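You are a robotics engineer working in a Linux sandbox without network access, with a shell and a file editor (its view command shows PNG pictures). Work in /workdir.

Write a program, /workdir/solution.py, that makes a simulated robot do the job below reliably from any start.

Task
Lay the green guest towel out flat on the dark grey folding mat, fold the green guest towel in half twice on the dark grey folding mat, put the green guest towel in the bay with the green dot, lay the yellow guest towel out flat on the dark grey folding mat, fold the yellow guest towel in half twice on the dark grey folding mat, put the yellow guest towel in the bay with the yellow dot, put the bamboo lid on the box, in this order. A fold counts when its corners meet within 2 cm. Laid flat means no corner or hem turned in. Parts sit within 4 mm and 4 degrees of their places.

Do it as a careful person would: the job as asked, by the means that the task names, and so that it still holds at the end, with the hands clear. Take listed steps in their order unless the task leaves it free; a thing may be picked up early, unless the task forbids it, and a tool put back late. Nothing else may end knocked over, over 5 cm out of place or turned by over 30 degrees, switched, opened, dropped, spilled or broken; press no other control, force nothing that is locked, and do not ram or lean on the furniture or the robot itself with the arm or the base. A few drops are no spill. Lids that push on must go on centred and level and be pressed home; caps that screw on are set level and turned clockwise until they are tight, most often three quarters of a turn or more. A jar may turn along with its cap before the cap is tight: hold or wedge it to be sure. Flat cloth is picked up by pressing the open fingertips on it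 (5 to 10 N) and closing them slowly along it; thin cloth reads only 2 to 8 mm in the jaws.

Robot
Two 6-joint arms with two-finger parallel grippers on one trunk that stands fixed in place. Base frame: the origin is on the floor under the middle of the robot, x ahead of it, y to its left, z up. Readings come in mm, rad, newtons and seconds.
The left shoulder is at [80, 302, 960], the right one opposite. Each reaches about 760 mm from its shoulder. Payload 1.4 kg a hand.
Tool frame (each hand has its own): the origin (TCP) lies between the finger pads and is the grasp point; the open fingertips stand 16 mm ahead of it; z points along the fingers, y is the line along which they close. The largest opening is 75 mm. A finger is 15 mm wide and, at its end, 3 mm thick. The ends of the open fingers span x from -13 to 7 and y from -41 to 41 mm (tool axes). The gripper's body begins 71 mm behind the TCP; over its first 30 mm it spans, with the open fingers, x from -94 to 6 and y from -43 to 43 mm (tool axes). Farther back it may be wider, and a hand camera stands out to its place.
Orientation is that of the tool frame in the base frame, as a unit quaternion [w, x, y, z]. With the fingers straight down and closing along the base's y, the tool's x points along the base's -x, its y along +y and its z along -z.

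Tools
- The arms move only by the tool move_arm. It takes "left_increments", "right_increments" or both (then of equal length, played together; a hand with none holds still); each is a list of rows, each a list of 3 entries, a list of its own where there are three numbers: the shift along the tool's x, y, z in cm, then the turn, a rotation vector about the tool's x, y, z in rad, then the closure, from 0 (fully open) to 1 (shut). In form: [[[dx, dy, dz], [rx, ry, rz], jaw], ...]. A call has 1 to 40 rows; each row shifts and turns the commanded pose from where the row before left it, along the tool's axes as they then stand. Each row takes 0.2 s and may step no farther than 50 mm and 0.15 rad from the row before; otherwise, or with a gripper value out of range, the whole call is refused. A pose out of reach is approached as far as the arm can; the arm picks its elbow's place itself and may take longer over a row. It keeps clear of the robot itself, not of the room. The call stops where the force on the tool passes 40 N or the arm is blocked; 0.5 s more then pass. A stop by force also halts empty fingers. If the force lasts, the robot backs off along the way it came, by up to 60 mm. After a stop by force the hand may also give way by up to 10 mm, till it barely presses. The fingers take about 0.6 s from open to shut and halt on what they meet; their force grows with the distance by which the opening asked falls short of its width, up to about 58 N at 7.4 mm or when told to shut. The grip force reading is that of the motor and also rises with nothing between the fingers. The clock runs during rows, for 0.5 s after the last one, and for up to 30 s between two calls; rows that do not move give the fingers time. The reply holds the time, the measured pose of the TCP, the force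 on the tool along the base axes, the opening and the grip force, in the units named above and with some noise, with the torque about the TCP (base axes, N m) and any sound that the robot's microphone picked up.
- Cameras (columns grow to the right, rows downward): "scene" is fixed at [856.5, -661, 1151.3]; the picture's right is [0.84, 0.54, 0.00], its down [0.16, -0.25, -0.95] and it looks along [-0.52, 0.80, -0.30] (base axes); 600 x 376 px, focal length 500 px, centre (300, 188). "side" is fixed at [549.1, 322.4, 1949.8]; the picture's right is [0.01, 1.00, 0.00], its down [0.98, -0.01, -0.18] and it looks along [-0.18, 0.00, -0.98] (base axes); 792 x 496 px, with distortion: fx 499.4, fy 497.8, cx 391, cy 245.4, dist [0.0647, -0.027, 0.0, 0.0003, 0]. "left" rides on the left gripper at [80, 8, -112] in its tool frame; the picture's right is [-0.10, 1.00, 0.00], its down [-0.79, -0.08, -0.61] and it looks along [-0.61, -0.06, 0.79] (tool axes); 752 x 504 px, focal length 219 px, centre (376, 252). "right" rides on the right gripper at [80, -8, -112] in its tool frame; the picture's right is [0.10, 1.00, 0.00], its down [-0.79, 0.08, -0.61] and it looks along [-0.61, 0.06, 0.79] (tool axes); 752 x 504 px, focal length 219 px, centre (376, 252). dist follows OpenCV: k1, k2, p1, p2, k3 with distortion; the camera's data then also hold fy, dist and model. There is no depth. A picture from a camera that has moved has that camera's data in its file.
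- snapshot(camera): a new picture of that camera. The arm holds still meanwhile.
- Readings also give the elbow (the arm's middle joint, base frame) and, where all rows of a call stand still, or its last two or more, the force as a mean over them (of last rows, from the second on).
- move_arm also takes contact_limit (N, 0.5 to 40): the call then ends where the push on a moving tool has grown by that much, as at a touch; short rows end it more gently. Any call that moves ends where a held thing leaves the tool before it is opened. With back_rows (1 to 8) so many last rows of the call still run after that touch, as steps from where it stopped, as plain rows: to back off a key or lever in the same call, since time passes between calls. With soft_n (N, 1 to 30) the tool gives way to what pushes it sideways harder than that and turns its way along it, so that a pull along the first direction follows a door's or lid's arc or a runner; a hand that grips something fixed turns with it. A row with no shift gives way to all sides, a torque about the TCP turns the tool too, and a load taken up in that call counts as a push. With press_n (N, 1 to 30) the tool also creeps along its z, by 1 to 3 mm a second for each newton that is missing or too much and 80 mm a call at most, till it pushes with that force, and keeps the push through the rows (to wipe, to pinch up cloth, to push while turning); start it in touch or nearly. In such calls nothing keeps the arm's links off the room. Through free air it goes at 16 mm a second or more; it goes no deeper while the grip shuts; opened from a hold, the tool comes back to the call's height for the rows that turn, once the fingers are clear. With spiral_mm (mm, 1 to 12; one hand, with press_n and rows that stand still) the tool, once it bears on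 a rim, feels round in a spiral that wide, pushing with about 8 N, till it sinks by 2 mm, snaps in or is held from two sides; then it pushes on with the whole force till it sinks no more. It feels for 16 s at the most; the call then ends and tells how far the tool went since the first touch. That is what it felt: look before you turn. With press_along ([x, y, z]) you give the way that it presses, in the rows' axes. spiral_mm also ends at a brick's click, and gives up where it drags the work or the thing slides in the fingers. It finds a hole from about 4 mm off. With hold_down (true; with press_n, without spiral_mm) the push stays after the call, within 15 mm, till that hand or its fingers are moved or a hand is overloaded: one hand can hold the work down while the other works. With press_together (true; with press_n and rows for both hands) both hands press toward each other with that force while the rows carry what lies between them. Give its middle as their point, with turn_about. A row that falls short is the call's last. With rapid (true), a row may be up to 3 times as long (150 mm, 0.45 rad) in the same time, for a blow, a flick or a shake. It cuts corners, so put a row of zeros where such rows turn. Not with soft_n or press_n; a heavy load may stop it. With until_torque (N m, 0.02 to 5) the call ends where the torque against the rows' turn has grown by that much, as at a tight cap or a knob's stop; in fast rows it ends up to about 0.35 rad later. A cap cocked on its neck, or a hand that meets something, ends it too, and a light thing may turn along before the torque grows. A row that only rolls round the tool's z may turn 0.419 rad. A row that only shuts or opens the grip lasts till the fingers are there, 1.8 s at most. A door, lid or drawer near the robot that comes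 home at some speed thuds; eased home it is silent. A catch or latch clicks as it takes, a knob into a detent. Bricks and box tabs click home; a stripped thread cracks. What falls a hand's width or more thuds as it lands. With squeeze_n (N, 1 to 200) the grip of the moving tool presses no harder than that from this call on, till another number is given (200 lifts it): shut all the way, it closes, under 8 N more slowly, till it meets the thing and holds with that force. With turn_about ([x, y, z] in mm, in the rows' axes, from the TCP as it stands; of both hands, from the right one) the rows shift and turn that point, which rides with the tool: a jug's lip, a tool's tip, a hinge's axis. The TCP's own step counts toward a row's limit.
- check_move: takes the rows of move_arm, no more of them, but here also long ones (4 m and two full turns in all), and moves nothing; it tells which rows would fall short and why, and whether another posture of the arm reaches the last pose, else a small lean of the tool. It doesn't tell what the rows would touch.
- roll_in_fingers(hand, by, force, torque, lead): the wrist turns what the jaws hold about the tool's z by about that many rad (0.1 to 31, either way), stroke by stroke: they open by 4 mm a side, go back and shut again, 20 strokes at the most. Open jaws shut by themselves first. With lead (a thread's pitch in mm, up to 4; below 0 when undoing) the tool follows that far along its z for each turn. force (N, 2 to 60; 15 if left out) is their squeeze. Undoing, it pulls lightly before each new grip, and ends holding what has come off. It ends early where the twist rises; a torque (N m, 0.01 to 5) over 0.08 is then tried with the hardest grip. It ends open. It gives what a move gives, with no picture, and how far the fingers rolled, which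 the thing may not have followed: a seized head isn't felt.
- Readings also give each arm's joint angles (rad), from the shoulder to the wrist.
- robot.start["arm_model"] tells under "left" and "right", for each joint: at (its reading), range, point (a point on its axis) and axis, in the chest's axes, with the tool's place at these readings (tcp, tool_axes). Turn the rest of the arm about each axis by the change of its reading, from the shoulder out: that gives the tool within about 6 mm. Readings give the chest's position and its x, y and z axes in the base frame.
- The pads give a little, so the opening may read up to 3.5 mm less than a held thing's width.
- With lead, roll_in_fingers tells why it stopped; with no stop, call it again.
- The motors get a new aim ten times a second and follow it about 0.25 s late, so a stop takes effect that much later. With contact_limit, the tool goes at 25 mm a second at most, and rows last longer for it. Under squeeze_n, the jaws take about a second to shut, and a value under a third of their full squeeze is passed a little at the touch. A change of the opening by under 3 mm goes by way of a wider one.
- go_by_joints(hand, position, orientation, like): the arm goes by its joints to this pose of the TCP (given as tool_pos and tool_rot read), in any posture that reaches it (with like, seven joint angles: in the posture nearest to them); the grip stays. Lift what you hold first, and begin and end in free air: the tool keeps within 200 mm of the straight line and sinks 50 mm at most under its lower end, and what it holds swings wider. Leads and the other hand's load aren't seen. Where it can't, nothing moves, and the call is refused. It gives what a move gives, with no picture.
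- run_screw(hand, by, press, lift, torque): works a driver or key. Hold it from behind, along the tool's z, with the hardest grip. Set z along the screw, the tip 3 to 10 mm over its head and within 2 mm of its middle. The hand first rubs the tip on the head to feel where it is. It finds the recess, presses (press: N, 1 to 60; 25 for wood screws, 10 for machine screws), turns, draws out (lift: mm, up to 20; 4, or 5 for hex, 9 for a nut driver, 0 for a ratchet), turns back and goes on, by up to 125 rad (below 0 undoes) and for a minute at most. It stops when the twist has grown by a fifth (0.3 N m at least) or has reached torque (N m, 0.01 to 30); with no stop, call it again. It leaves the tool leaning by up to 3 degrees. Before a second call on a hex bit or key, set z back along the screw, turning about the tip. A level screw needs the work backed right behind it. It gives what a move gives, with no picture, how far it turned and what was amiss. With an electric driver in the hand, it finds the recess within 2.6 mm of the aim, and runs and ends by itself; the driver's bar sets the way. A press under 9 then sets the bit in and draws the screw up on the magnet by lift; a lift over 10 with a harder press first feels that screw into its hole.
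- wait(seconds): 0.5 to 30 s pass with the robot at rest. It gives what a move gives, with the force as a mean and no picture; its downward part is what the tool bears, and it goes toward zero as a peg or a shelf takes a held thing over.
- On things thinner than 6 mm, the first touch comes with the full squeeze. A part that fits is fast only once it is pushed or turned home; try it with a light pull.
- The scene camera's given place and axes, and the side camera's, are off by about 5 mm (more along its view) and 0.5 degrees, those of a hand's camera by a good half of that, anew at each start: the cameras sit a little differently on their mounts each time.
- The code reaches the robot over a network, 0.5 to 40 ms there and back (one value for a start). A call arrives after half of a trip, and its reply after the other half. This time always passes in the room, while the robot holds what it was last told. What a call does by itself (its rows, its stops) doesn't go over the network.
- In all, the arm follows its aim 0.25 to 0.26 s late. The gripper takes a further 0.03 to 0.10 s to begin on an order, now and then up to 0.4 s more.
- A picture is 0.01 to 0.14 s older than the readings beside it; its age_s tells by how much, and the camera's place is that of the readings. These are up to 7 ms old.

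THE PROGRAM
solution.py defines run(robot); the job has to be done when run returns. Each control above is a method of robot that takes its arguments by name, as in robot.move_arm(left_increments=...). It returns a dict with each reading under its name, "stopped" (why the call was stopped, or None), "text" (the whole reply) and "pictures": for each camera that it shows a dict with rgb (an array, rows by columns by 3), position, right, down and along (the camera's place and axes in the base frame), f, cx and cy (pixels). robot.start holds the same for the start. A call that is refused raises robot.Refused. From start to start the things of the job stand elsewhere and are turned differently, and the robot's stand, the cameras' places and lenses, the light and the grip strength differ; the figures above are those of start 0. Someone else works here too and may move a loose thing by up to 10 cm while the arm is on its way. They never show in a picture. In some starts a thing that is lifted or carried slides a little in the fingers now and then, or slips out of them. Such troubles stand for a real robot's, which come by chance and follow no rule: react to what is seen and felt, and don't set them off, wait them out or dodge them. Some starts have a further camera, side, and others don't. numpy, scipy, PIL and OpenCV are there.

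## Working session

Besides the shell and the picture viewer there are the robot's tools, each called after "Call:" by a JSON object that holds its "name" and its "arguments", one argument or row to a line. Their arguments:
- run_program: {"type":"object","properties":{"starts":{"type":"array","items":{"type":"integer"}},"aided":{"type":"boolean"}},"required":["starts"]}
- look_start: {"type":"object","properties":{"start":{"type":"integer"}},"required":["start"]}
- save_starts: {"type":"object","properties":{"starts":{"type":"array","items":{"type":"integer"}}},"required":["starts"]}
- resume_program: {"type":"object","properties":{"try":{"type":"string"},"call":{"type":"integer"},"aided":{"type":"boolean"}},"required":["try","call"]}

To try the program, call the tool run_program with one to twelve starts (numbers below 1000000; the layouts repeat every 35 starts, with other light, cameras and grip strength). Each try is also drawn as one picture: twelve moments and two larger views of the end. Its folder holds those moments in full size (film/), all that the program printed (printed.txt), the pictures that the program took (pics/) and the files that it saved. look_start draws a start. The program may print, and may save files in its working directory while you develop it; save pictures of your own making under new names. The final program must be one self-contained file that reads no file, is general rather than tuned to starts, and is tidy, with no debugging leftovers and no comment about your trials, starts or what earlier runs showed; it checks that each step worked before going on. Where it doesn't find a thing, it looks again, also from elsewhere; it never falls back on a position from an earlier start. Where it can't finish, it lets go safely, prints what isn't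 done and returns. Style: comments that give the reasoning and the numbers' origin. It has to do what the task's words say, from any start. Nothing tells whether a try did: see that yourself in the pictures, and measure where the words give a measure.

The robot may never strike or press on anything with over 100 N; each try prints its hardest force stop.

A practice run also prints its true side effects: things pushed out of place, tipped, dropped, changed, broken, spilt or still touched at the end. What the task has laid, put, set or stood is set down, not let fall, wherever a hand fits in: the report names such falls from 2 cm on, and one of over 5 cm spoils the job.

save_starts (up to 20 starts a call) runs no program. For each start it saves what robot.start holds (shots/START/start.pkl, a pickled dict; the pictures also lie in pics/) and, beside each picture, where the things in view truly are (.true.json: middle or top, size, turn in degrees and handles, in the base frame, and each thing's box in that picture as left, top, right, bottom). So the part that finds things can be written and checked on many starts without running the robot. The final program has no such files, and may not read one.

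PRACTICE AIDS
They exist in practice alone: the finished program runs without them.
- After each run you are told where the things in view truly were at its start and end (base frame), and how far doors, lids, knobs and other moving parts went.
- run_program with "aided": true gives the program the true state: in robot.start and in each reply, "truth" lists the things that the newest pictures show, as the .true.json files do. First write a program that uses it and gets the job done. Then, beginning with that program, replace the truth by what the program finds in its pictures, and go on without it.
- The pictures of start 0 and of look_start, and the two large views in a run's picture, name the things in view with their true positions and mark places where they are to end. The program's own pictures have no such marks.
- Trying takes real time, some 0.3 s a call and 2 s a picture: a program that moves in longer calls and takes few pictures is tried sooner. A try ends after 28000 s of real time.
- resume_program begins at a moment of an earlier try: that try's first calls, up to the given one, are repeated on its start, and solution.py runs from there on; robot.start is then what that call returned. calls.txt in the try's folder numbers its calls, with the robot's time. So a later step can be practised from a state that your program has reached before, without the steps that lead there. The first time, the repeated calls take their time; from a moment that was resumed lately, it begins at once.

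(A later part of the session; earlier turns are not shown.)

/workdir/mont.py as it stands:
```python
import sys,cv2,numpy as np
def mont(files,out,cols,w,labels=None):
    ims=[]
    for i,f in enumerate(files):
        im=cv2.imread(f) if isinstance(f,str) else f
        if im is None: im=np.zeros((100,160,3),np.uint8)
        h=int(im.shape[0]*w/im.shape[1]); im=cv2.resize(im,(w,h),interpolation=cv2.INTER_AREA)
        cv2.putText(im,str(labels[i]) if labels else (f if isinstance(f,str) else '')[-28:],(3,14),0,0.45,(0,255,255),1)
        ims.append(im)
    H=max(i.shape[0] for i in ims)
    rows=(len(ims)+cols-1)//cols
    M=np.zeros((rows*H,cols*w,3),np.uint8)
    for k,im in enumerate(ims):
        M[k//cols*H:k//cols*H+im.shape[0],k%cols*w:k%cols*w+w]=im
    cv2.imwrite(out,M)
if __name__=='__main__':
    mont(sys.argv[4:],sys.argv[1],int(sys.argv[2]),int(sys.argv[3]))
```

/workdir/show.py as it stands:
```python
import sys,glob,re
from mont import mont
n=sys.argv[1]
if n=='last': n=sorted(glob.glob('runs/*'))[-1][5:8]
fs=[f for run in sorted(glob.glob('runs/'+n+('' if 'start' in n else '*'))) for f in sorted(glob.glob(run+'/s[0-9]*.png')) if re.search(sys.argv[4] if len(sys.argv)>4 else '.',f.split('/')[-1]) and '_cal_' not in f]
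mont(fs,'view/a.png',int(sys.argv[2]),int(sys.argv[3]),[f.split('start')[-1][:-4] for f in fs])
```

```bash
cd /workdir; for r in runs/010*; do echo $r; grep -v ' cal ' $r/log.txt | cut -c1-200; done; python3 show.py last 8 245
```

```text
runs/010_start17
[29/12.7] level left [502.6, 191.5, 774.0] yaw 0.19 -> -2.16 -0.0
[29/12.7] level right [401.5, 43.4, 744.0] yaw -1.38 -> 1.76 -0.0
[29/12.7] gap -24.95
[34/16.5] #14 L 14 [489, 209, 839] F [-1.8, 0.8, 0.9] w 56.0 0.1 R 14 [392, 16, 849] F [-0.6, -3.0, 0.5] w 56.0 0.0 right hand out of reach, approached as far as the arm can: row 13 (row 13: the arm w
[36/17.9] #15 L 2 [489, 209, 839] F [0.2, 1.2, 0.2] w 54.9 0.1 R 2 [392, 16, 849] F [0.7, -0.6, 0.0] w 54.9 0.0
[38/18.7] #16 L 6 [489, 205, 835] F [4.1, -1.9, -0.1] w 54.9 0.0 R 6 [390, 29, 831] F [-1.2, -2.6, -0.6] w 54.9 0.0 left hand out of reach, approached as far as the arm can: row 1 (row 1: the arm woul
[39/19.6] #17 L 2 [490, 204, 834] F [2.2, 0.2, 0.0] w 54.9 0.1 R 2 [390, 29, 832] F [-0.6, -0.8, 0.1] w 54.9 0.0
[41/20.7] #18 L 8 [496, 204, 812] F [-0.3, 1.4, -0.2] w 37.0 0.0 R 8 [391, 31, 813] F [2.7, 3.4, 0.3] w 37.0 0.2 right hand out of reach, approached as far as the arm can: row 2 (row 2: the arm would 
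[42/21.8] #19 L 2 [496, 204, 812] F [0.2, 1.0, 0.5] w 0.0 45.1 R 2 [391, 31, 812] F [-1.2, -2.4, -0.2] w 0.0 43.8
[44/22.6] #20 L 2 [498, 205, 802] F [1.0, 1.2, 1.1] w 0.0 45.3 R 2 [392, 32, 803] F [-1.4, -3.3, 0.2] w 0.0 43.6 left hand out of reach, approached as far as the arm can: row 1 (row 1: the arm would m
[45/23.5] #21 L 2 [498, 205, 802] F [0.4, 1.4, 0.1] w 0.0 45.2 R 2 [392, 32, 803] F [-1.5, -3.0, -0.5] w 0.0 43.0
[49/23.5]    truth green [[420, 181, 743], [345, 143, 743], [408, 9, 744], [537, 198, 774]] 0.42 794.0
[50/24.7] #24 L 2 [496, 203, 879] F [2.8, 0.2, -0.8] w 0.0 44.6 R 2 [389, 32, 879] F [-0.9, -2.2, -1.4] w 0.0 44.0
[52/25.7] #25 L 22 [490, 200, 896] F [-2.5, 1.4, -0.8] w 0.0 45.2 R 22 [389, 33, 895] F [4.6, 4.3, 0.6] w 0.0 43.8 right hand out of reach, approached as far as the arm can: row 2 (row 2: the arm woul
[54/26.6] #26 L 2 [490, 200, 896] F [0.6, 1.2, -0.1] w 0.0 44.8 R 2 [388, 33, 894] F [1.4, 1.2, 0.7] w 0.0 44.0
[54/26.6]    truth green [[420, 181, 743], [345, 143, 743], [408, 9, 744], [537, 198, 774]] 0.42 794.0
[55/27.3] #27 L 21 [486, 197, 903] F [-5.2, 2.9, -1.9] w 0.0 44.9 R 21 [389, 34, 899] F [2.7, 3.5, 1.2] w 0.0 43.9 right hand out of reach, approached as far as the arm can: row 1 (row 1: the arm woul
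[57/28.2] #28 L 2 [486, 197, 903] F [1.4, 1.7, -0.9] w 0.0 45.2 R 2 [389, 33, 899] F [0.9, 1.0, 0.9] w 0.0 43.8
[57/28.2] sep 175 186.02
[59/29.0] #29 L 20 [481, 194, 908] F [2.6, 1.1, -0.4] w 0.0 45.1 R 20 [389, 32, 900] F [-4.3, -5.5, -1.4] w 0.0 43.6 right hand out of reach, approached as far as the arm can: row 1 (row 1: the arm wo
[60/29.9] #30 L 2 [481, 194, 908] F [2.2, 1.2, -0.6] w 0.0 44.9 R 2 [389, 32, 900] F [-1.2, -1.3, -0.3] w 0.0 43.7
[60/29.9] sep 190 182.33
[66/34.2] #31 L 19 [414, 164, 1038] F [1.0, 0.2, -0.0] w 0.0 44.8 R 19 [411, -40, 1044] F [-0.3, -0.3, -0.5] w 0.0 43.9
[66/34.2] sep 205 199.99
[68/35.1] #32 L 2 [414, 154, 1038] F [2.1, -0.8, 0.5] w 0.0 45.0 R 2 [412, -30, 1045] F [-3.7, -2.4, -2.3] w 0.0 43.6
[71/35.1]    truth green [[420, 181, 743], [345, 143, 743], [408, 9, 744], [537, 198, 774]] 0.42 794.0
[81/40.3] #35 L 22 [312, 154, 776] F [1.0, -0.6, -0.8] w 0.0 45.2 R 22 [307, -22, 771] F [1.5, 2.3, -1.4] w 0.0 43.3
[83/40.3]    truth green [[415, 186, 743], [338, 149, 743], [390, 6, 743], [533, 192, 769]] 0.44 785.0
[87/41.3] #37 L 2 [309, 153, 777] F [0.1, 0.2, 0.1] w 45.0 0.1 R 2 [307, -22, 772] F [0.3, 0.6, 0.9] w 45.0 0.0
[91/42.2] #38 L 2 [309, 155, 846] F [-0.8, -0.1, -2.2] w 45.0 0.1 R 2 [308, -22, 841] F [-0.8, -0.4, -0.3] w 45.0 0.1
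[94/44.4] #39 L 8 [300, 259, 966] F [-0.2, 1.3, -1.5] w 75.0 0.1 R 8 [295, -258, 957] F [-1.9, -1.1, -2.7] w 75.0 0.1
[99/44.4]    truth green [[415, 186, 743], [324, 161, 743], [386, 3, 743], [533, 190, 767]] 0.49 784.0
runs/010_start2
[28/12.2] level left [546.5, 218.8, 777.0] yaw 0.3 -> 0.3 0.1
[28/12.2] level right [459.8, 55.5, 747.0] yaw -1.27 -> -1.27 -0.0
[28/12.2] gap 14.09
[32/16.0] #14 L 13 [543, 214, 829] F [-2.4, -0.1, 0.0] w 54.9 0.0 R 13 [458, 57, 828] F [0.5, 0.1, -0.6] w 54.9 0.1
[37/17.6] #15 L 5 [540, 215, 758] F [-6.2, 1.5, 7.2] w 54.9 0.0 R 5 [458, 54, 760] F [-5.6, -4.3, 7.3] w 54.9 0.0
[83/25.5] #16 L 8 [543, 209, 758] F [0.6, -0.5, 7.2] w 8.4 10.6 R 8 [465, 60, 760] F [0.2, -0.3, 6.9] w 3.7 55.3
[91/26.4] #17 L 2 [540, 210, 765] F [5.5, -1.0, -2.1] w 8.1 8.7 R 2 [464, 61, 766] F [4.5, 3.4, -1.3] w 3.7 55.3
[95/26.4]    truth green [[463, 207, 743], [392, 158, 743], [472, 30, 765], [584, 233, 758]] 0.35 794.0
[104/27.6] #20 L 2 [541, 212, 847] F [-5.4, -1.1, -1.1] w 8.1 9.6 R 2 [461, 62, 853] F [-3.8, -3.4, -1.0] w 3.7 55.4
[119/29.8] #21 L 8 [413, 192, 1039] F [-0.5, 0.4, -1.5] w 7.8 7.6 R 8 [414, 29, 1041] F [1.2, 1.1, 0.6] w 3.4 55.2
[119/29.8]    truth green [[417, 221, 852], [429, 45, 836], [433, 10, 1041], [448, 231, 1031]] 0.24 1041.0
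[126/31.1] #22 L 4 [413, 196, 1039] F [1.0, -1.0, 0.3] w 7.8 6.6 R 4 [414, 24, 1042] F [1.5, 1.5, 0.8] w 3.7 55.0
[126/31.1] sep 175 175.13
[137/32.5] #23 L 4 [412, 200, 1038] F [0.5, -1.3, 0.2] w 7.8 7.8 R 4 [415, 20, 1043] F [2.8, 2.7, 1.6] w 3.7 55.3
[137/32.5] sep 190 183.55
[146/33.8] #24 L 4 [412, 203, 1039] F [0.9, -2.1, 0.4] w 7.8 8.2 R 4 [416, 18, 1044] F [2.9, 3.4, 1.2] w 3.7 55.2
[146/33.8] sep 205 188.44
[151/34.7] #25 L 2 [412, 199, 1039] F [0.6, -0.9, 0.4] w 7.8 7.4 R 2 [415, 21, 1048] F [-1.1, -0.3, -0.8] w 3.7 55.0
[155/34.7]    truth green [[412, 223, 851], [424, 27, 841], [435, 1, 1048], [449, 235, 1029]] 0.23 1048.0
[183/39.9] #28 L 22 [517, 198, 772] F [-2.3, -0.6, 0.3] w 7.8 7.8 R 22 [517, 24, 780] F [-1.7, 0.3, 0.3] w 3.4 55.2
[185/39.9]    truth green [[346, 263, 743], [305, 12, 743], [538, 5, 780], [551, 235, 762]] 0.82 780.0
[191/41.3] #30 L 2 [518, 198, 772] F [-1.3, 0.2, -0.4] w 45.0 0.0 R 2 [518, 24, 780] F [-0.3, -0.3, 0.7] w 45.3 0.0
[194/42.3] #31 L 2 [517, 200, 837] F [-1.3, 0.0, -0.7] w 45.0 0.0 R 2 [518, 22, 844] F [-3.3, -1.9, -1.3] w 45.3 0.1
[198/44.6] #32 L 9 [300, 261, 959] F [3.6, -2.0, 1.6] w 74.7 0.0 R 9 [302, -258, 961] F [3.0, 1.7, 1.2] w 75.0 0.0
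[202/44.6]    truth green [[346, 263, 743], [305, 12, 743], [541, -5, 745], [549, 246, 744]] 0.88 769.0
runs/010_start24
runs/010_start4
[28/13.0] level left [591.6, 110.5, 773.0] yaw 0.19 -> 0.19 0.35
[28/13.0] level right [489.5, -38.6, 746.0] yaw -1.39 -> -1.39 -0.0
[28/13.0] gap 9.96
[33/17.1] #14 L 14 [584, 104, 834] F [-0.4, 0.2, 0.1] w 55.1 0.0 R 14 [490, -40, 832] F [-1.8, -0.8, 0.1] w 55.1 0.1
[38/18.6] #15 L 5 [580, 104, 762] F [1.8, -0.2, 7.9] w 54.9 0.0 R 5 [487, -44, 759] F [2.2, 0.3, 7.0] w 54.9 0.1
[76/26.5] #16 L 8 [584, 96, 762] F [0.2, -0.2, 8.2] w 4.7 41.0 R 8 [494, -40, 758] F [0.2, -0.3, 6.6] w 4.2 35.1
[83/27.5] #17 L 2 [584, 98, 771] F [6.7, -2.9, -0.5] w 4.7 40.7 R 2 [490, -39, 764] F [0.9, 0.9, -1.4] w 4.2 34.2
[87/27.5]    truth green [[503, 100, 743], [428, 60, 743], [498, -68, 757], [634, 119, 766]] 0.35 792.0
[94/28.8] #20 L 2 [584, 102, 849] F [-4.2, 2.0, -0.6] w 4.7 40.5 R 2 [491, -38, 850] F [4.7, 2.7, -0.8] w 4.2 34.9
[111/31.1] #21 L 9 [464, 90, 1035] F [1.0, 0.0, 0.1] w 4.4 38.4 R 9 [463, -73, 1042] F [0.8, 0.5, 0.2] w 4.2 35.0
[111/31.1]    truth green [[413, 134, 852], [452, -98, 835], [488, -84, 1036], [509, 116, 1015]] 0.21 1036.0
[119/32.5] #22 L 4 [462, 94, 1036] F [1.7, -1.0, 1.0] w 4.4 38.4 R 4 [463, -78, 1041] F [2.4, 1.4, 1.0] w 4.2 35.1
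[119/32.5] sep 175 175.01
[128/33.8] #23 L 4 [463, 101, 1036] F [2.3, -1.5, 1.5] w 4.4 38.9 R 4 [464, -85, 1042] F [1.5, 0.9, 0.3] w 4.2 34.7
[128/33.8] sep 190 189.01
[135/35.2] #24 L 4 [463, 105, 1037] F [2.5, -1.7, 1.5] w 4.4 38.7 R 4 [463, -90, 1042] F [1.3, 1.4, 0.5] w 4.2 34.7
[135/35.2] sep 205 196.87
[141/36.1] #25 L 2 [463, 100, 1041] F [-0.8, 0.8, -0.9] w 4.4 38.1 R 2 [463, -84, 1044] F [0.3, -0.5, 0.3] w 4.2 35.1
[145/36.1]    truth green [[410, 140, 858], [463, -93, 836], [489, -96, 1039], [509, 123, 1023]] 0.21 1040.0
[177/41.5] #28 L 22 [565, 96, 772] F [-7.4, 2.4, 0.7] w 4.2 37.9 R 22 [568, -80, 778] F [-2.4, -0.7, 0.5] w 3.9 34.5
[179/41.5]    truth green [[383, 154, 743], [358, -101, 743], [593, -92, 772], [598, 134, 752]] 0.8 773.0
[187/43.2] #30 L 2 [568, 95, 770] F [1.1, 0.0, 0.3] w 44.7 0.0 R 2 [568, -80, 779] F [-0.7, 0.2, -0.1] w 45.5 0.0
[191/44.1] #31 L 2 [568, 96, 840] F [-5.2, 1.4, -0.6] w 44.7 0.1 R 2 [569, -81, 844] F [4.8, 1.9, 0.6] w 45.5 0.1
[194/46.3] #32 L 8 [302, 259, 961] F [-1.8, 0.8, -1.3] w 74.6 0.1 R 8 [299, -259, 962] F [2.8, 1.2, 0.8] w 74.9 0.0
[199/46.3]    truth green [[376, 154, 743], [356, -101, 743], [596, -109, 745], [588, 142, 749]] 0.89 774.0
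```

View /workdir/view/a.png

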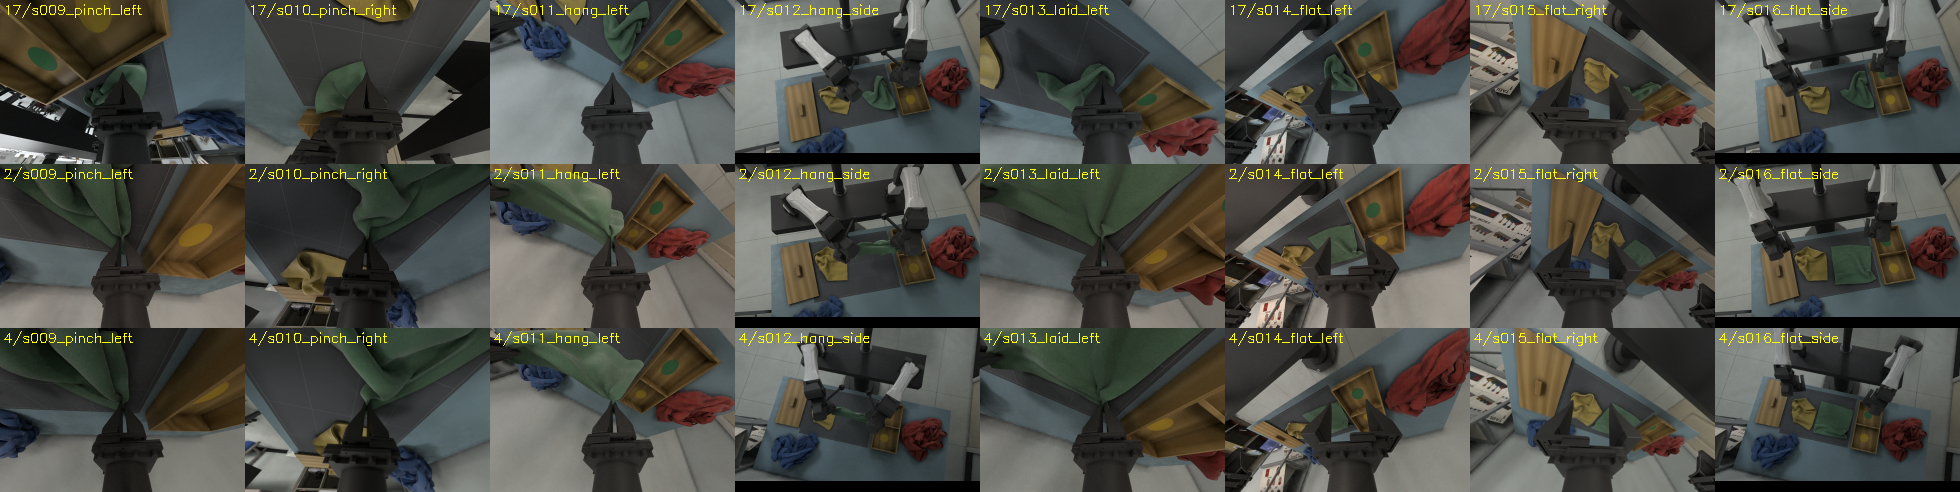

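```bash
cd /workdir; ls; wc -l src/*.py dev.py solution.py show.py vis.py; cat src/a_base.py
```

```text
__pycache__
dev.py
errfit.py
kin.py
loc.py
mont.py
pics
runs
shots
show.py
solution.py
src
start0
summ.py
view
vis.py
  292 src/a_base.py
  179 src/b_cam.py
   77 src/c_clear.py
   80 dev.py
   26 solution.py
    6 show.py
   27 vis.py
  687 total
import copy

import cv2
import numpy as np
from scipy import ndimage
from scipy.spatial.transform import Rotation

UP = np.array([0.0, 0.0, 1.0])
FINGERS_DOWN = np.diag([-1.0, 1.0, -1.0])
HANDS = ("left", "right")

TABLE = 740.0                   # height of the work top; the calibration absorbs what it is off by
MAT = (185.0, 255.0)            # half depth and half width of the folding mat
TOWEL = 250.0                   # side of a guest towel
TIP = 18.0                      # the TCP stands this far over a surface that the fingertips touch
OPEN = 75.0                     # largest opening of the jaws


class Trouble(Exception):
    """A step could not be done; the text says which."""


def vec(*values):
    return np.array(values, float)


def at(point, z):
    """The point over (or under) this one at height z."""
    return vec(point[0], point[1], z)


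def unit(v):
    return v / max(np.linalg.norm(v), 1e-9)


def dist(a, b):
    """Distance in the plane of the table."""
    return float(np.hypot(a[0] - b[0], a[1] - b[1]))


def bearing(v):
    return float(np.arctan2(v[1], v[0]))


def heading(angle):
    return vec(np.cos(angle), np.sin(angle), 0)


def wrap(angle, period=2 * np.pi):
    return (angle + period / 2) % period - period / 2


def rot(rotvec):
    return cv2.Rodrigues(np.asarray(rotvec, float))[0]


def rotvec(matrix):
    return Rotation.from_matrix(matrix).as_rotvec()


def nudged(p, R, change):
    """The pose after a small shift (change[:3]) and turn (change[3:]), both in base axes."""
    return p + change[:3], rot(change[3:]) @ R


# ---------------------------------------------------------------------------------------------
# Arms
# ---------------------------------------------------------------------------------------------

class Arm:
    """One arm: its reach, what it was last told, and how far its readings are from the truth.

    Link lengths and joint ranges are those of robot.start["arm_model"].
    """

    UPPER, FORE, FORE_RISE, WRIST = 264.0, 252.2, 0.240, 74.0
    WRIST_TO_TCP = vec(44.0, 0, 166.3)
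    CAMERA = vec(80.0, 0, -112.0)
    STIFFNESS = vec(80, 80, 80, 10, 10, 10) * 1000.0      # N mm per rad, from pressing on the table
    # Spread of the unknown errors: joint zeros, sag under the arm's weight, the arm's foot (which also
    # takes up the error of the first estimate of the mat), and the camera's mount.
    SPREAD = np.r_[[0.02, 0.03, 0.03, 0.04, 0.04, 0.04], [0.002, 0.002, 0.01, 0.01],
                   [12, 12, 4, 0.008, 0.008, 0.025], [2.5, 2.5, 2.5, 0.004, 0.004, 0.004]]

    def __init__(self, name, reply):
        self.name = name
        self.side = 1 if name == "left" else -1
        self.foot = vec(60, 300 * self.side, 919)
        self.information = np.diag(self.SPREAD ** -2)
        self.errors = np.zeros(len(self.SPREAD))
        self.read(reply)
        self.jaw = 1 - self.width / OPEN
        self.resync()

    def read(self, reply):
        w, x, y, z = reply[self.name + "_tool_rot"]
        self.reading = vec(*reply[self.name + "_tool_pos"]), Rotation.from_quat([x, y, z, w]).as_matrix()
        self.width = reply[self.name + "_grip_width"]
        self.force = vec(*reply.get(self.name + "_mean force", reply[self.name + "_wrist_force"]))

    def resync(self):
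        """Take the measured pose as the commanded one, as the robot does after a stop."""
        self.command = self.reading
        self.goal = self.pose
        self.push = 0.0

    def chain(self, p, R):
        """Joint points, joint axes, and the room (rad) left to the nearest joint limit; negative if out of reach."""
        wrist = p - R @ self.WRIST_TO_TCP
        out = unit(at(wrist - self.foot, 0))
        across = vec(-out[1], out[0], 0)
        z = R[:, 2]
        pitch = np.arctan2(-z[2], z @ out)
        ahead = out * np.cos(pitch) - UP * np.sin(pitch)
        over = out * np.sin(pitch) + UP * np.cos(pitch)
        shoulder = at(self.foot, 960) + 20 * out
        hinge = wrist - self.WRIST * ahead
        span = hinge - shoulder
        length = np.linalg.norm(span)
        cos_bend = (length ** 2 - self.UPPER ** 2 - self.FORE ** 2) / (2 * self.UPPER * self.FORE)
        bend = np.arccos(np.clip(cos_bend, -1, 1))
        lean = np.arctan2(span @ out, span[2]) - np.arctan2(self.FORE * np.sin(bend),
                                                            self.UPPER + self.FORE * np.cos(bend))
        elbow = shoulder + self.UPPER * (out * np.sin(lean) + UP * np.cos(lean))
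        flex = pitch - (lean + bend + self.FORE_RISE - np.pi / 2)
        roll = np.arctan2(R[:, 1] @ over, -R[:, 0] @ over)
        # The elbow is kept 0.3 rad short of straight, where the arm could no longer follow.
        room = min(bend - 0.3 - 4 * max(cos_bend - 1, 0), 2.8 - bend, 1.536 - abs(flex), 2.059 - abs(roll),
                   2.059 - lean, 1.536 - abs(np.arcsin(np.clip(z @ across, -1, 1))))
        points = np.array([self.foot, shoulder, elbow, hinge, wrist, wrist])
        return points, np.array([UP, across, across, across, over, z]), room

    def jacobian(self, p, R):
        points, axes, _ = self.chain(p, R)
        return np.vstack([np.cross(axes, p - points).T, axes.T]), points, axes

    def error_terms(self, p, R):
        """How each unknown error moves the tool (all but the last six) and its camera (all of them)."""
        J, points, axes = self.jacobian(p, R)
        # Rough link masses (kg): they only give the sag its shape, its size is fitted.
        centres = np.array([points[1:3].mean(0), points[2:4].mean(0), points[3], (points[5] + p) / 2])
        weights = -9.81e-3 * np.outer([1.3, 1.0, 0.85, 0.7], UP)
        load = [np.cross(centres[j - 1:] - points[j], weights[j - 1:]).sum(0) @ axes[j] for j in range(1, 5)]
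        foot = np.eye(6)
        foot[:3, 3:] = np.cross(np.eye(3), p - self.foot).T
        mount = np.kron(np.eye(2), R)
        mount[:3, 3:] = np.cross(R @ self.CAMERA, R.T).T
        return np.hstack([J, J[:, 1:5] * load, foot, mount])

    def tool_error(self, p, R):
        return self.error_terms(p, R)[:, :-6] @ self.errors[:-6]

    @property
    def pose(self):
        """Where the tool truly is."""
        return nudged(*self.reading, self.tool_error(*self.reading))

    def as_read(self, p, R):
        """What the readings say when the tool truly is at this pose."""
        rough = nudged(p, R, -self.tool_error(p, R))
        return nudged(p, R, -self.tool_error(*rough))

    def learn(self, terms, change, information):
        """Kalman update with one measured error of the camera's pose."""
        weight = np.linalg.inv(np.linalg.inv(information) + np.diag(vec(0.6, 0.6, 0.6, 0.002, 0.002, 0.002) ** 2))
        self.information = self.information + terms.T @ weight @ terms
        self.errors = self.errors + np.linalg.solve(self.information,
                                                    terms.T @ weight @ (change - terms @ self.errors))

    def outward(self, p):
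        return bearing(p[:2] - self.foot[:2])

    def room(self, p, R):
        return self.chain(*nudged(p, R, -self.tool_error(p, R)))[2]

    def leaned(self, p, R, axis=None, room=0.1, most=1.5):
        """R, leaned outward as little as it takes to reach p; None if no lean up to most (rad) will do."""
        if axis is None:
            axis = -np.cross(UP, heading(self.outward(p)))
        error = self.tool_error(p, R)
        for angle in np.arange(0, most + 1e-6, 0.025):
            leaning = rot(axis * angle) @ R
            if self.chain(*nudged(p, leaning, -error))[2] >= room:
                return leaning
        return None

    def downward(self, p, yaw=None, lean=0.0):
        """Fingers down with the camera facing along yaw (default: away from the shoulder), leaned to reach p."""
        yaw = self.outward(p) if yaw is None else yaw
        R = self.leaned(p, rot(UP * yaw) @ rot([0, -lean, 0]) @ FINGERS_DOWN)
        if R is None:
            raise Trouble(f"the {self.name} hand cannot reach {np.round(p)}")
        return R

    def command_for(self, p, R, push):
        """The command that brings the tool to this pose and has it bear down there with push (N)."""
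        p, R = self.as_read(p, R)
        if push:
            J = self.jacobian(p, R)[0]
            p, R = nudged(p, R, J @ (-push * J[2] / self.STIFFNESS))
        return p, R


class Way:
    """A waypoint. What is left out stays as it was; width is the opening in mm, push in N."""

    def __init__(self, p=None, R=None, width=None, push=None):
        self.p, self.R, self.width, self.push = p, R, width, push

    def after(self, last):
        return Way(*(old if new is None else new for new, old in zip(vars(self).values(), vars(last).values())))

    def toward(self, end, t):
        return Way(self.p + (end.p - self.p) * t, self.R @ rot(rotvec(self.R.T @ end.R) * t),
                   self.width + (end.width - self.width) * t, self.push + (end.push - self.push) * t)


class Body:
    """Moves both arms along waypoints given as true poses, and takes their pictures."""

    def __init__(self, robot):
        self.robot = robot
        self.reply = robot.start
        self.arms = {name: Arm(name, robot.start) for name in HANDS}
        self.left, self.right = self.arms.values()

    def move(self, ways, step=45.0, rows=1, rest=0, **options):
        """ways: {arm: Way or list of Ways}, played together. Returns False if the robot stopped early.

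        Each leg takes at least so many rows (0.2 s each) of at most step mm; rest rows follow to settle.
        """
        ways = {arm: way if isinstance(way, list) else [way] for arm, way in ways.items()}
        paths = {arm: [Way(*arm.goal, OPEN * (1 - arm.jaw), arm.push)] for arm in ways}
        for leg in range(max(map(len, ways.values()))):
            ends = {arm: (way[leg] if leg < len(way) else Way()).after(paths[arm][-1]) for arm, way in ways.items()}
            count = rows
            for arm, end in ends.items():
                last = paths[arm][-1]
                count = max(count, np.linalg.norm(end.p - last.p) / step,
                            np.linalg.norm(rotvec(last.R.T @ end.R)) / 0.135)
            count = int(np.ceil(count))
            for arm, end in ends.items():
                paths[arm] += [paths[arm][-1].toward(end, (k + 1) / count) for k in range(count)]
        commands = {}
        for arm, path in paths.items():
            for way in path[1:]:
                reachable = arm.leaned(way.p, way.R, room=0.05)
                if reachable is None:
                    raise Trouble(f"the {arm.name} hand cannot reach {np.round(way.p)}")
                way.R = reachable
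            commands[arm] = [Way(*arm.command, path[0].width, 0)]
            commands[arm] += [Way(*arm.command_for(way.p, way.R, way.push), way.width, 0) for way in path[1:]]
        if not self.play(commands, rest, options):
            return False
        for arm, path in paths.items():
            arm.goal, arm.push = (path[-1].p, path[-1].R), path[-1].push
        return True

    def play(self, commands, rest, options):
        """Send commanded poses as rows, split where they exceed a row's 50 mm or 0.15 rad."""
        rows = {arm: [] for arm in commands}
        for k in range(1, len(next(iter(commands.values())))):
            legs = {arm: path[k - 1:k + 1] for arm, path in commands.items()}
            parts = int(np.ceil(max(max(np.linalg.norm(b.p - a.p) / 49.5, np.linalg.norm(rotvec(a.R.T @ b.R)) / 0.148, 1)
                                    for a, b in legs.values())))
            for arm, (a, b) in legs.items():
                for part in range(parts):
                    here, there = a.toward(b, part / parts), a.toward(b, (part + 1) / parts)
                    rows[arm].append([(here.R.T @ (there.p - here.p) / 10).tolist(), rotvec(here.R.T @ there.R).tolist(),
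                                      float(np.clip(1 - there.width / OPEN, 0, 1))])
        for arm in rows:
            rows[arm] += [[[0, 0, 0], [0, 0, 0], rows[arm][-1][2]]] * rest
        for first in range(0, len(next(iter(rows.values()))), 40):
            self.call("move_arm", **{arm.name + "_increments": r[first:first + 40] for arm, r in rows.items()}, **options)
            for arm in rows:
                arm.jaw = rows[arm][first:first + 40][-1][2]
            if self.reply["stopped"] or "as far as the arm can" in self.reply["text"]:
                self.call("move_arm", **{arm.name + "_increments": [[[0, 0, 0], [0, 0, 0], arm.jaw]] * 2 for arm in rows})
                for arm in rows:
                    arm.resync()
                return False
        for arm, path in commands.items():
            arm.command = path[-1].p, path[-1].R
        return True

    def call(self, control, **arguments):
        self.reply = getattr(self.robot, control)(**arguments)
        for arm in self.arms.values():
            arm.read(self.reply)

    def snapshot(self, camera):
        return self.robot.snapshot(camera=camera)["pictures"][camera]
```

```bash
cd /workdir; cat src/b_cam.py src/c_clear.py
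```

```text
# ---------------------------------------------------------------------------------------------
# Pictures
# ---------------------------------------------------------------------------------------------

class View:
    """A picture and the camera that took it. log holds the logarithm of the colours: ratios of
    colours, which shading leaves alone, are differences there. Pixels hidden by the hand are NaN."""

    def __init__(self, picture):
        self.p = vec(*picture["position"])
        self.R = Rotation.from_matrix(np.array([picture["right"], picture["down"], picture["along"]]).T).as_matrix()
        self.focal = vec(picture["f"], picture.get("fy", picture["f"]))
        self.centre = vec(picture["cx"], picture["cy"]) - 0.5
        self.distortion = picture.get("dist")
        self.log = np.log(np.asarray(picture["rgb"], np.float32)[..., :3] + 4)

    def pixels(self, points):
        c = (points - self.p) @ self.R
        u = c[..., :2] / np.maximum(c[..., 2:], 1e-3)
        if self.distortion is not None:
            k1, k2, _, _, k3 = self.distortion        # the tangential terms stay below a tenth of a pixel
            r = np.minimum((u * u).sum(-1, keepdims=True), 1.5)
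            u = u * (1 + r * (k1 + r * (k2 + r * k3)))
        return np.clip(u * self.focal + self.centre, -9000, 9000)

    def sample(self, pixels):
        """Log colours at an (n, m, 2) array of pixels."""
        pixels = pixels.astype(np.float32)
        return cv2.remap(self.log, pixels[..., 0], pixels[..., 1], cv2.INTER_LINEAR, borderValue=(np.nan,) * 3)

    def moved(self, change, pivot):
        """The same picture with the camera shifted, and turned about pivot."""
        other = copy.copy(self)
        turn = rot(change[3:])
        other.p, other.R = pivot + turn @ (self.p - pivot) + change[:3], turn @ self.R
        return other

    def hide(self, hulls):
        """Blank the convex bodies with these corner points."""
        mask = np.zeros(self.log.shape[:2], np.uint8)
        for points in hulls:
            points = points[(points - self.p) @ self.R[:, 2] > 5]
            if len(points) > 2:
                cv2.fillConvexPoly(mask, cv2.convexHull(self.pixels(points).astype(np.int32)), 1)
        self.log[cv2.dilate(mask, np.ones((9, 9), np.uint8)) > 0] = np.nan


def hand_hulls(p, R, width):
    """Corner points of the two wedge-shaped fingers and of the gripper's body."""
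    wedge = vec((7, -1, 18), (-13, -1, 18), (7, 5, 18), (-13, 5, 18), (8, -1, -71), (8, 26, -60),
                (8, 26, -75), (-94, 26, -60), (-94, -1, -60)) + (0, width / 2, 0)
    body = vec(*[(x, y, z) for x in (8, -94) for y in (-46, 46) for z in (-62, -135)])
    return [points @ R.T + p for points in (wedge, wedge * (1, -1, 1), body)]


class Outline:
    """Straight edges of a known thing, sampled every 10 mm, each with the kind of edge it is."""

    def __init__(self, lines):
        samples = []
        for a, b, kind in lines:
            a, b = vec(*a), vec(*b)
            count = max(1, int(np.linalg.norm(b - a) / 10))
            samples += [(a + (b - a) * (k + 0.5) / count, unit(b - a), kind) for k in range(count)]
        self.points, self.along, self.kinds = (np.array(column) for column in zip(*samples))

    def placed(self, p, R):
        other = copy.copy(self)
        other.points, other.along = self.points @ R.T + p, self.along @ R.T
        return other


def rectangle(half_x, half_y, z, kind):
    """Anticlockwise, so that the outside lies to the right of each edge."""
    corners = [(-half_x, -half_y, z), (half_x, -half_y, z), (half_x, half_y, z), (-half_x, half_y, z)]
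    return [(corners[k - 1], corners[k], kind) for k in range(4)]


MAT_EDGE, MAT_LINE = range(2)
MAT_OUTLINE = Outline(rectangle(*MAT, 0, MAT_EDGE)
                      + [((t * MAT[0], 15 - MAT[1], 0), (t * MAT[0], MAT[1] - 15, 0), MAT_LINE) for t in (-.5, 0, .5)]
                      + [((15 - MAT[0], t * MAT[1], 0), (MAT[0] - 15, t * MAT[1], 0), MAT_LINE) for t in (-.5, 0, .5)])


def edge_strength(profiles, kinds):
    """How much each place along each profile (inside to outside) looks like its kind of edge; 1 is a clear one."""
    def shifted(k):
        return profiles[:, 4 + k:profiles.shape[1] - 4 + k]

    def light(k):
        return shifted(k).mean(2)

    inside, outside = (shifted(-2) + shifted(-3)) / 2, (shifted(2) + shifted(3)) / 2
    change = outside - inside
    bluer, greener = change[..., 2] - change[..., 0], change[..., 1] - change[..., 0]
    grey = (np.abs(inside[..., 2] - inside[..., 0] - 0.05) < 0.25) & \
           (np.abs(inside[..., 1] - (inside[..., 0] + inside[..., 2]) / 2) < 0.12)
    # The table is lighter than the mat and some 0.15 bluer; the printed lines are a tenth lighter.
    border = (light(1) - light(-1)) / 0.2 * grey * np.clip((bluer - 0.02) / 0.06, 0, 1) * \
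             (bluer < 0.45) * (greener > 0.02) * (greener < 0.35)
    line = (light(0) - np.maximum(inside.mean(2), outside.mean(2))) / 0.06 * grey * (np.abs(change).max(2) < 0.1)
    return np.maximum(np.nan_to_num(np.choose(kinds[:, None], [border, line])), 0)


def edge_search(view, outline, pivot, reach):
    """Edge strengths up to reach pixels to either side of each sample, and how a change of the camera moves it."""
    u = view.pixels(outline.points)
    rows, columns = view.log.shape[:2]
    seen = ((outline.points - view.p) @ view.R[:, 2] > 40) & (u > -reach).all(1) & (u < (columns + reach, rows + reach)).all(1)
    if seen.sum() < 5:
        return None
    points, along, u = outline.points[seen], outline.along[seen], u[seen]
    tangent = view.pixels(points + 5 * along) - view.pixels(points - 5 * along)
    normal = tangent[:, ::-1] * (-1, 1) / np.maximum(np.linalg.norm(tangent, axis=1), 1e-6)[:, None]
    normal[((view.pixels(points + np.cross(along, UP)) - u) * normal).sum(1) < 0] *= -1
    across = np.arange(-reach - 4, reach + 5)
    grid = (u[:, None, None] + normal[:, None, None] * across[:, None, None]
            + tangent[:, None, None] * np.linspace(-0.5, 0.5, 7)[:, None])
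    profiles = view.sample(grid.reshape(len(u), -1, 2)).reshape(len(u), len(across), 7, 3).mean(2)
    slopes = np.stack([((view.moved(d, pivot).pixels(points) - u) * normal).sum(1) / d.sum()
                       for d in np.diag([0.1] * 3 + [1e-3] * 3)], 1)
    return edge_strength(profiles, outline.kinds[seen]), slopes, outline.kinds[seen]


def align(view, outline, pivot, expected, covariance):
    """The change of the camera's pose that lays the outline onto its edges in the picture.

    Random changes drawn from the prior are scored first, in ever narrower windows, then a robust least
    squares fit finishes. Returns the change, its information matrix and the number of samples that fit.
    """
    prior, root = np.linalg.inv(covariance), np.linalg.cholesky(covariance)
    draws = np.random.default_rng(0).normal(size=(3000, 6)) @ root.T
    draws[0] = 0
    change = expected.copy()
    for reach, share, blur in ((60, 1.0, 4), (30, 0.45, 2), (14, 0.2, 1)):
        found = edge_search(view.moved(change, pivot), outline, pivot + change[:3], reach)
        if found is None:
            return expected, prior, 0
        strength, slopes, kinds = found
        strength = np.minimum(strength, 1) * np.where(kinds == MAT_LINE, 0.4, 1)[:, None]
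        strength = ndimage.gaussian_filter1d(ndimage.maximum_filter1d(strength, 2 * blur + 1, axis=1), blur / 1.5, axis=1)
        places = np.clip(np.rint(share * draws @ slopes.T + reach).astype(int), 0, 2 * reach)
        off = change + share * draws - expected
        scores = strength[np.arange(len(strength)), places].sum(1) - 0.5 * ((off @ prior) * off).sum(1)
        change = change + share * draws[scores.argmax()]
    for reach in (7, 4, 3, 3):
        found = edge_search(view.moved(change, pivot), outline, pivot + change[:3], reach)
        if found is None:
            return expected, prior, 0
        strength, slopes, _ = found
        k = strength[:, 1:-1].argmax(1) + 1
        before, peak, after = (strength[np.arange(len(k)), k + j] for j in (-1, 0, 1))
        offsets = k - reach + np.clip((before - after) / np.minimum(2 * (before + after - 2 * peak), -1e-6), -0.5, 0.5)
        trust = np.minimum(peak, 1) * (peak > 0.35) * (peak >= np.maximum(before, after))
        step = np.zeros(6)
        for _ in range(8):
            misses = offsets - slopes @ step
            weights = trust / (1 + (5 * misses / reach) ** 2) / 0.7 ** 2        # an edge is good to 0.7 px
            information = slopes.T @ (slopes * weights[:, None])
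            step = np.linalg.solve(information + prior, slopes.T @ (weights * offsets) - prior @ (change - expected))
        change = np.r_[change[:3] + step[:3], rotvec(rot(step[3:]) @ rot(change[3:]))]
    return change, information + 1e-3 * prior, int(((trust > 0) & (np.abs(misses) < 1)).sum())


def hand_view(arm, picture, mat):
    """The arm's picture with its camera placed truly; what it shows of the mat also refines the arm's errors."""
    view = View(picture)
    view.hide(hand_hulls(*arm.reading, arm.width))
    pivot = arm.reading[0]
    terms = arm.error_terms(*arm.reading)
    change = terms @ arm.errors
    covariance = terms @ np.linalg.inv(arm.information) @ terms.T + np.diag(vec(1.5, 1.5, 1.5, .005, .005, .005) ** 2)
    fitted, information, view.fits = align(view, MAT_OUTLINE.placed(*mat), pivot, change, covariance)
    if view.fits >= 40:
        change = fitted
        arm.learn(terms, fitted, information)
    return view.moved(change, pivot)


# ---------------------------------------------------------------------------------------------
# Clearance
# ---------------------------------------------------------------------------------------------

BEAM_FRONT, BEAM_TOP = 170.0, 866.0       # the robot's own beam with its margin, as check_move reports it


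class Block:
    """An upright block on the table: middle, turn, half sizes, and the height of its top."""

    def __init__(self, middle, yaw, half, top):
        self.p, self.R, self.half, self.top = at(middle, TABLE), rot(UP * yaw), vec(*half), top

    def local(self, points):
        return (points - self.p) @ self.R

    def point(self, x, y, z=0.0):
        return self.p + self.R @ vec(x, y, z)

    def gap(self, points):
        """Distance from the nearest of the points; negative inside."""
        over = np.c_[np.abs(self.local(points)[:, :2]) - self.half, points[:, 2] - self.top]
        return float((np.linalg.norm(np.maximum(over, 0), axis=1) + np.minimum(over.max(1), 0)).min())


def hand_points(p, R, width):
    """Points on the outside of the fingers, the gripper's body and the camera."""
    t = np.linspace(0, 1, 7)[:, None]
    wedge = np.vstack([(1 - t) * (x0, 3, 16) + t * (x1, 24, -60) for x0, x1 in ((7, 7), (-3, -44), (-13, -94))])
    wedge[:, 1] += width / 2
    camera = Arm.CAMERA + vec((20, 0, 0), (0, 25, 0), (0, -25, 0), (-35, 0, 0))
    return np.vstack([wedge, wedge * (1, -1, 1), camera]) @ R.T + p


def arm_balls(arm, p, R):
    """The hand, wrist and forearm as a row of balls: their middles and radii."""
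    elbow, hinge, wrist = arm.chain(p, R)[0][2:5]
    hand = vec((-3, 0, 0), (-20, 0, -35), (-15, 20, -75), (-15, -20, -75), (-68, 20, -75), (-68, -20, -75),
               (-44, 0, -125), (30, 0, -112), Arm.CAMERA) @ R.T + p
    forearm = [hinge + (elbow - hinge) * t for t in (0, 0.3, 0.6)]
    return np.vstack([hand, wrist, forearm]), vec(25, 38, 38, 38, 38, 38, 38, 15, 25, 48, 48, 40, 40)


def arms_gap(first, second):
    """Free distance between two sets of balls."""
    return float((np.linalg.norm(first[0][:, None] - second[0], axis=2) - first[1][:, None] - second[1]).min())


def clears_beam(p, R, width):
    points = hand_points(p, R, width)
    return not ((points[:, 0] < BEAM_FRONT) & (points[:, 2] < BEAM_TOP)).any()


def touching(spot, R, height=0.0):
    """The TCP's place when the fingertips are this high over a spot of the table."""
    return at(spot, TABLE + height) - R[:, 2] * TIP


def level_pose(arm, spot, yaw, blocks, width, push=8.0, height=0.0, lean=0.0):
    """A pose with both fingertips on the table at spot and the camera facing along yaw.

    The hand leans about the closing line only, which keeps the tips level, and as near to lean as reach,
    the beam and the blocks allow. Past 0.75 rad the camera would come down on the table. Returns the
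    orientation and its lean, or None.
    """
    upright = rot(UP * yaw)
    error = arm.tool_error(touching(spot, upright @ FINGERS_DOWN), upright @ FINGERS_DOWN)
    for angle in sorted(np.arange(-0.45, 0.76, 0.05), key=lambda a: abs(a - lean)):
        R = upright @ rot([0, -angle, 0]) @ FINGERS_DOWN
        p = touching(spot, R, height)
        if all(arm.chain(*nudged(p + UP * rise, R, -error))[2] > 0.1 for rise in (0, 25)):
            points = hand_points(p, R, width)
            if all(block.gap(points) > 4 for block in blocks) and clears_beam(*arm.command_for(p, R, push), width):
                return R, angle
    return None
```

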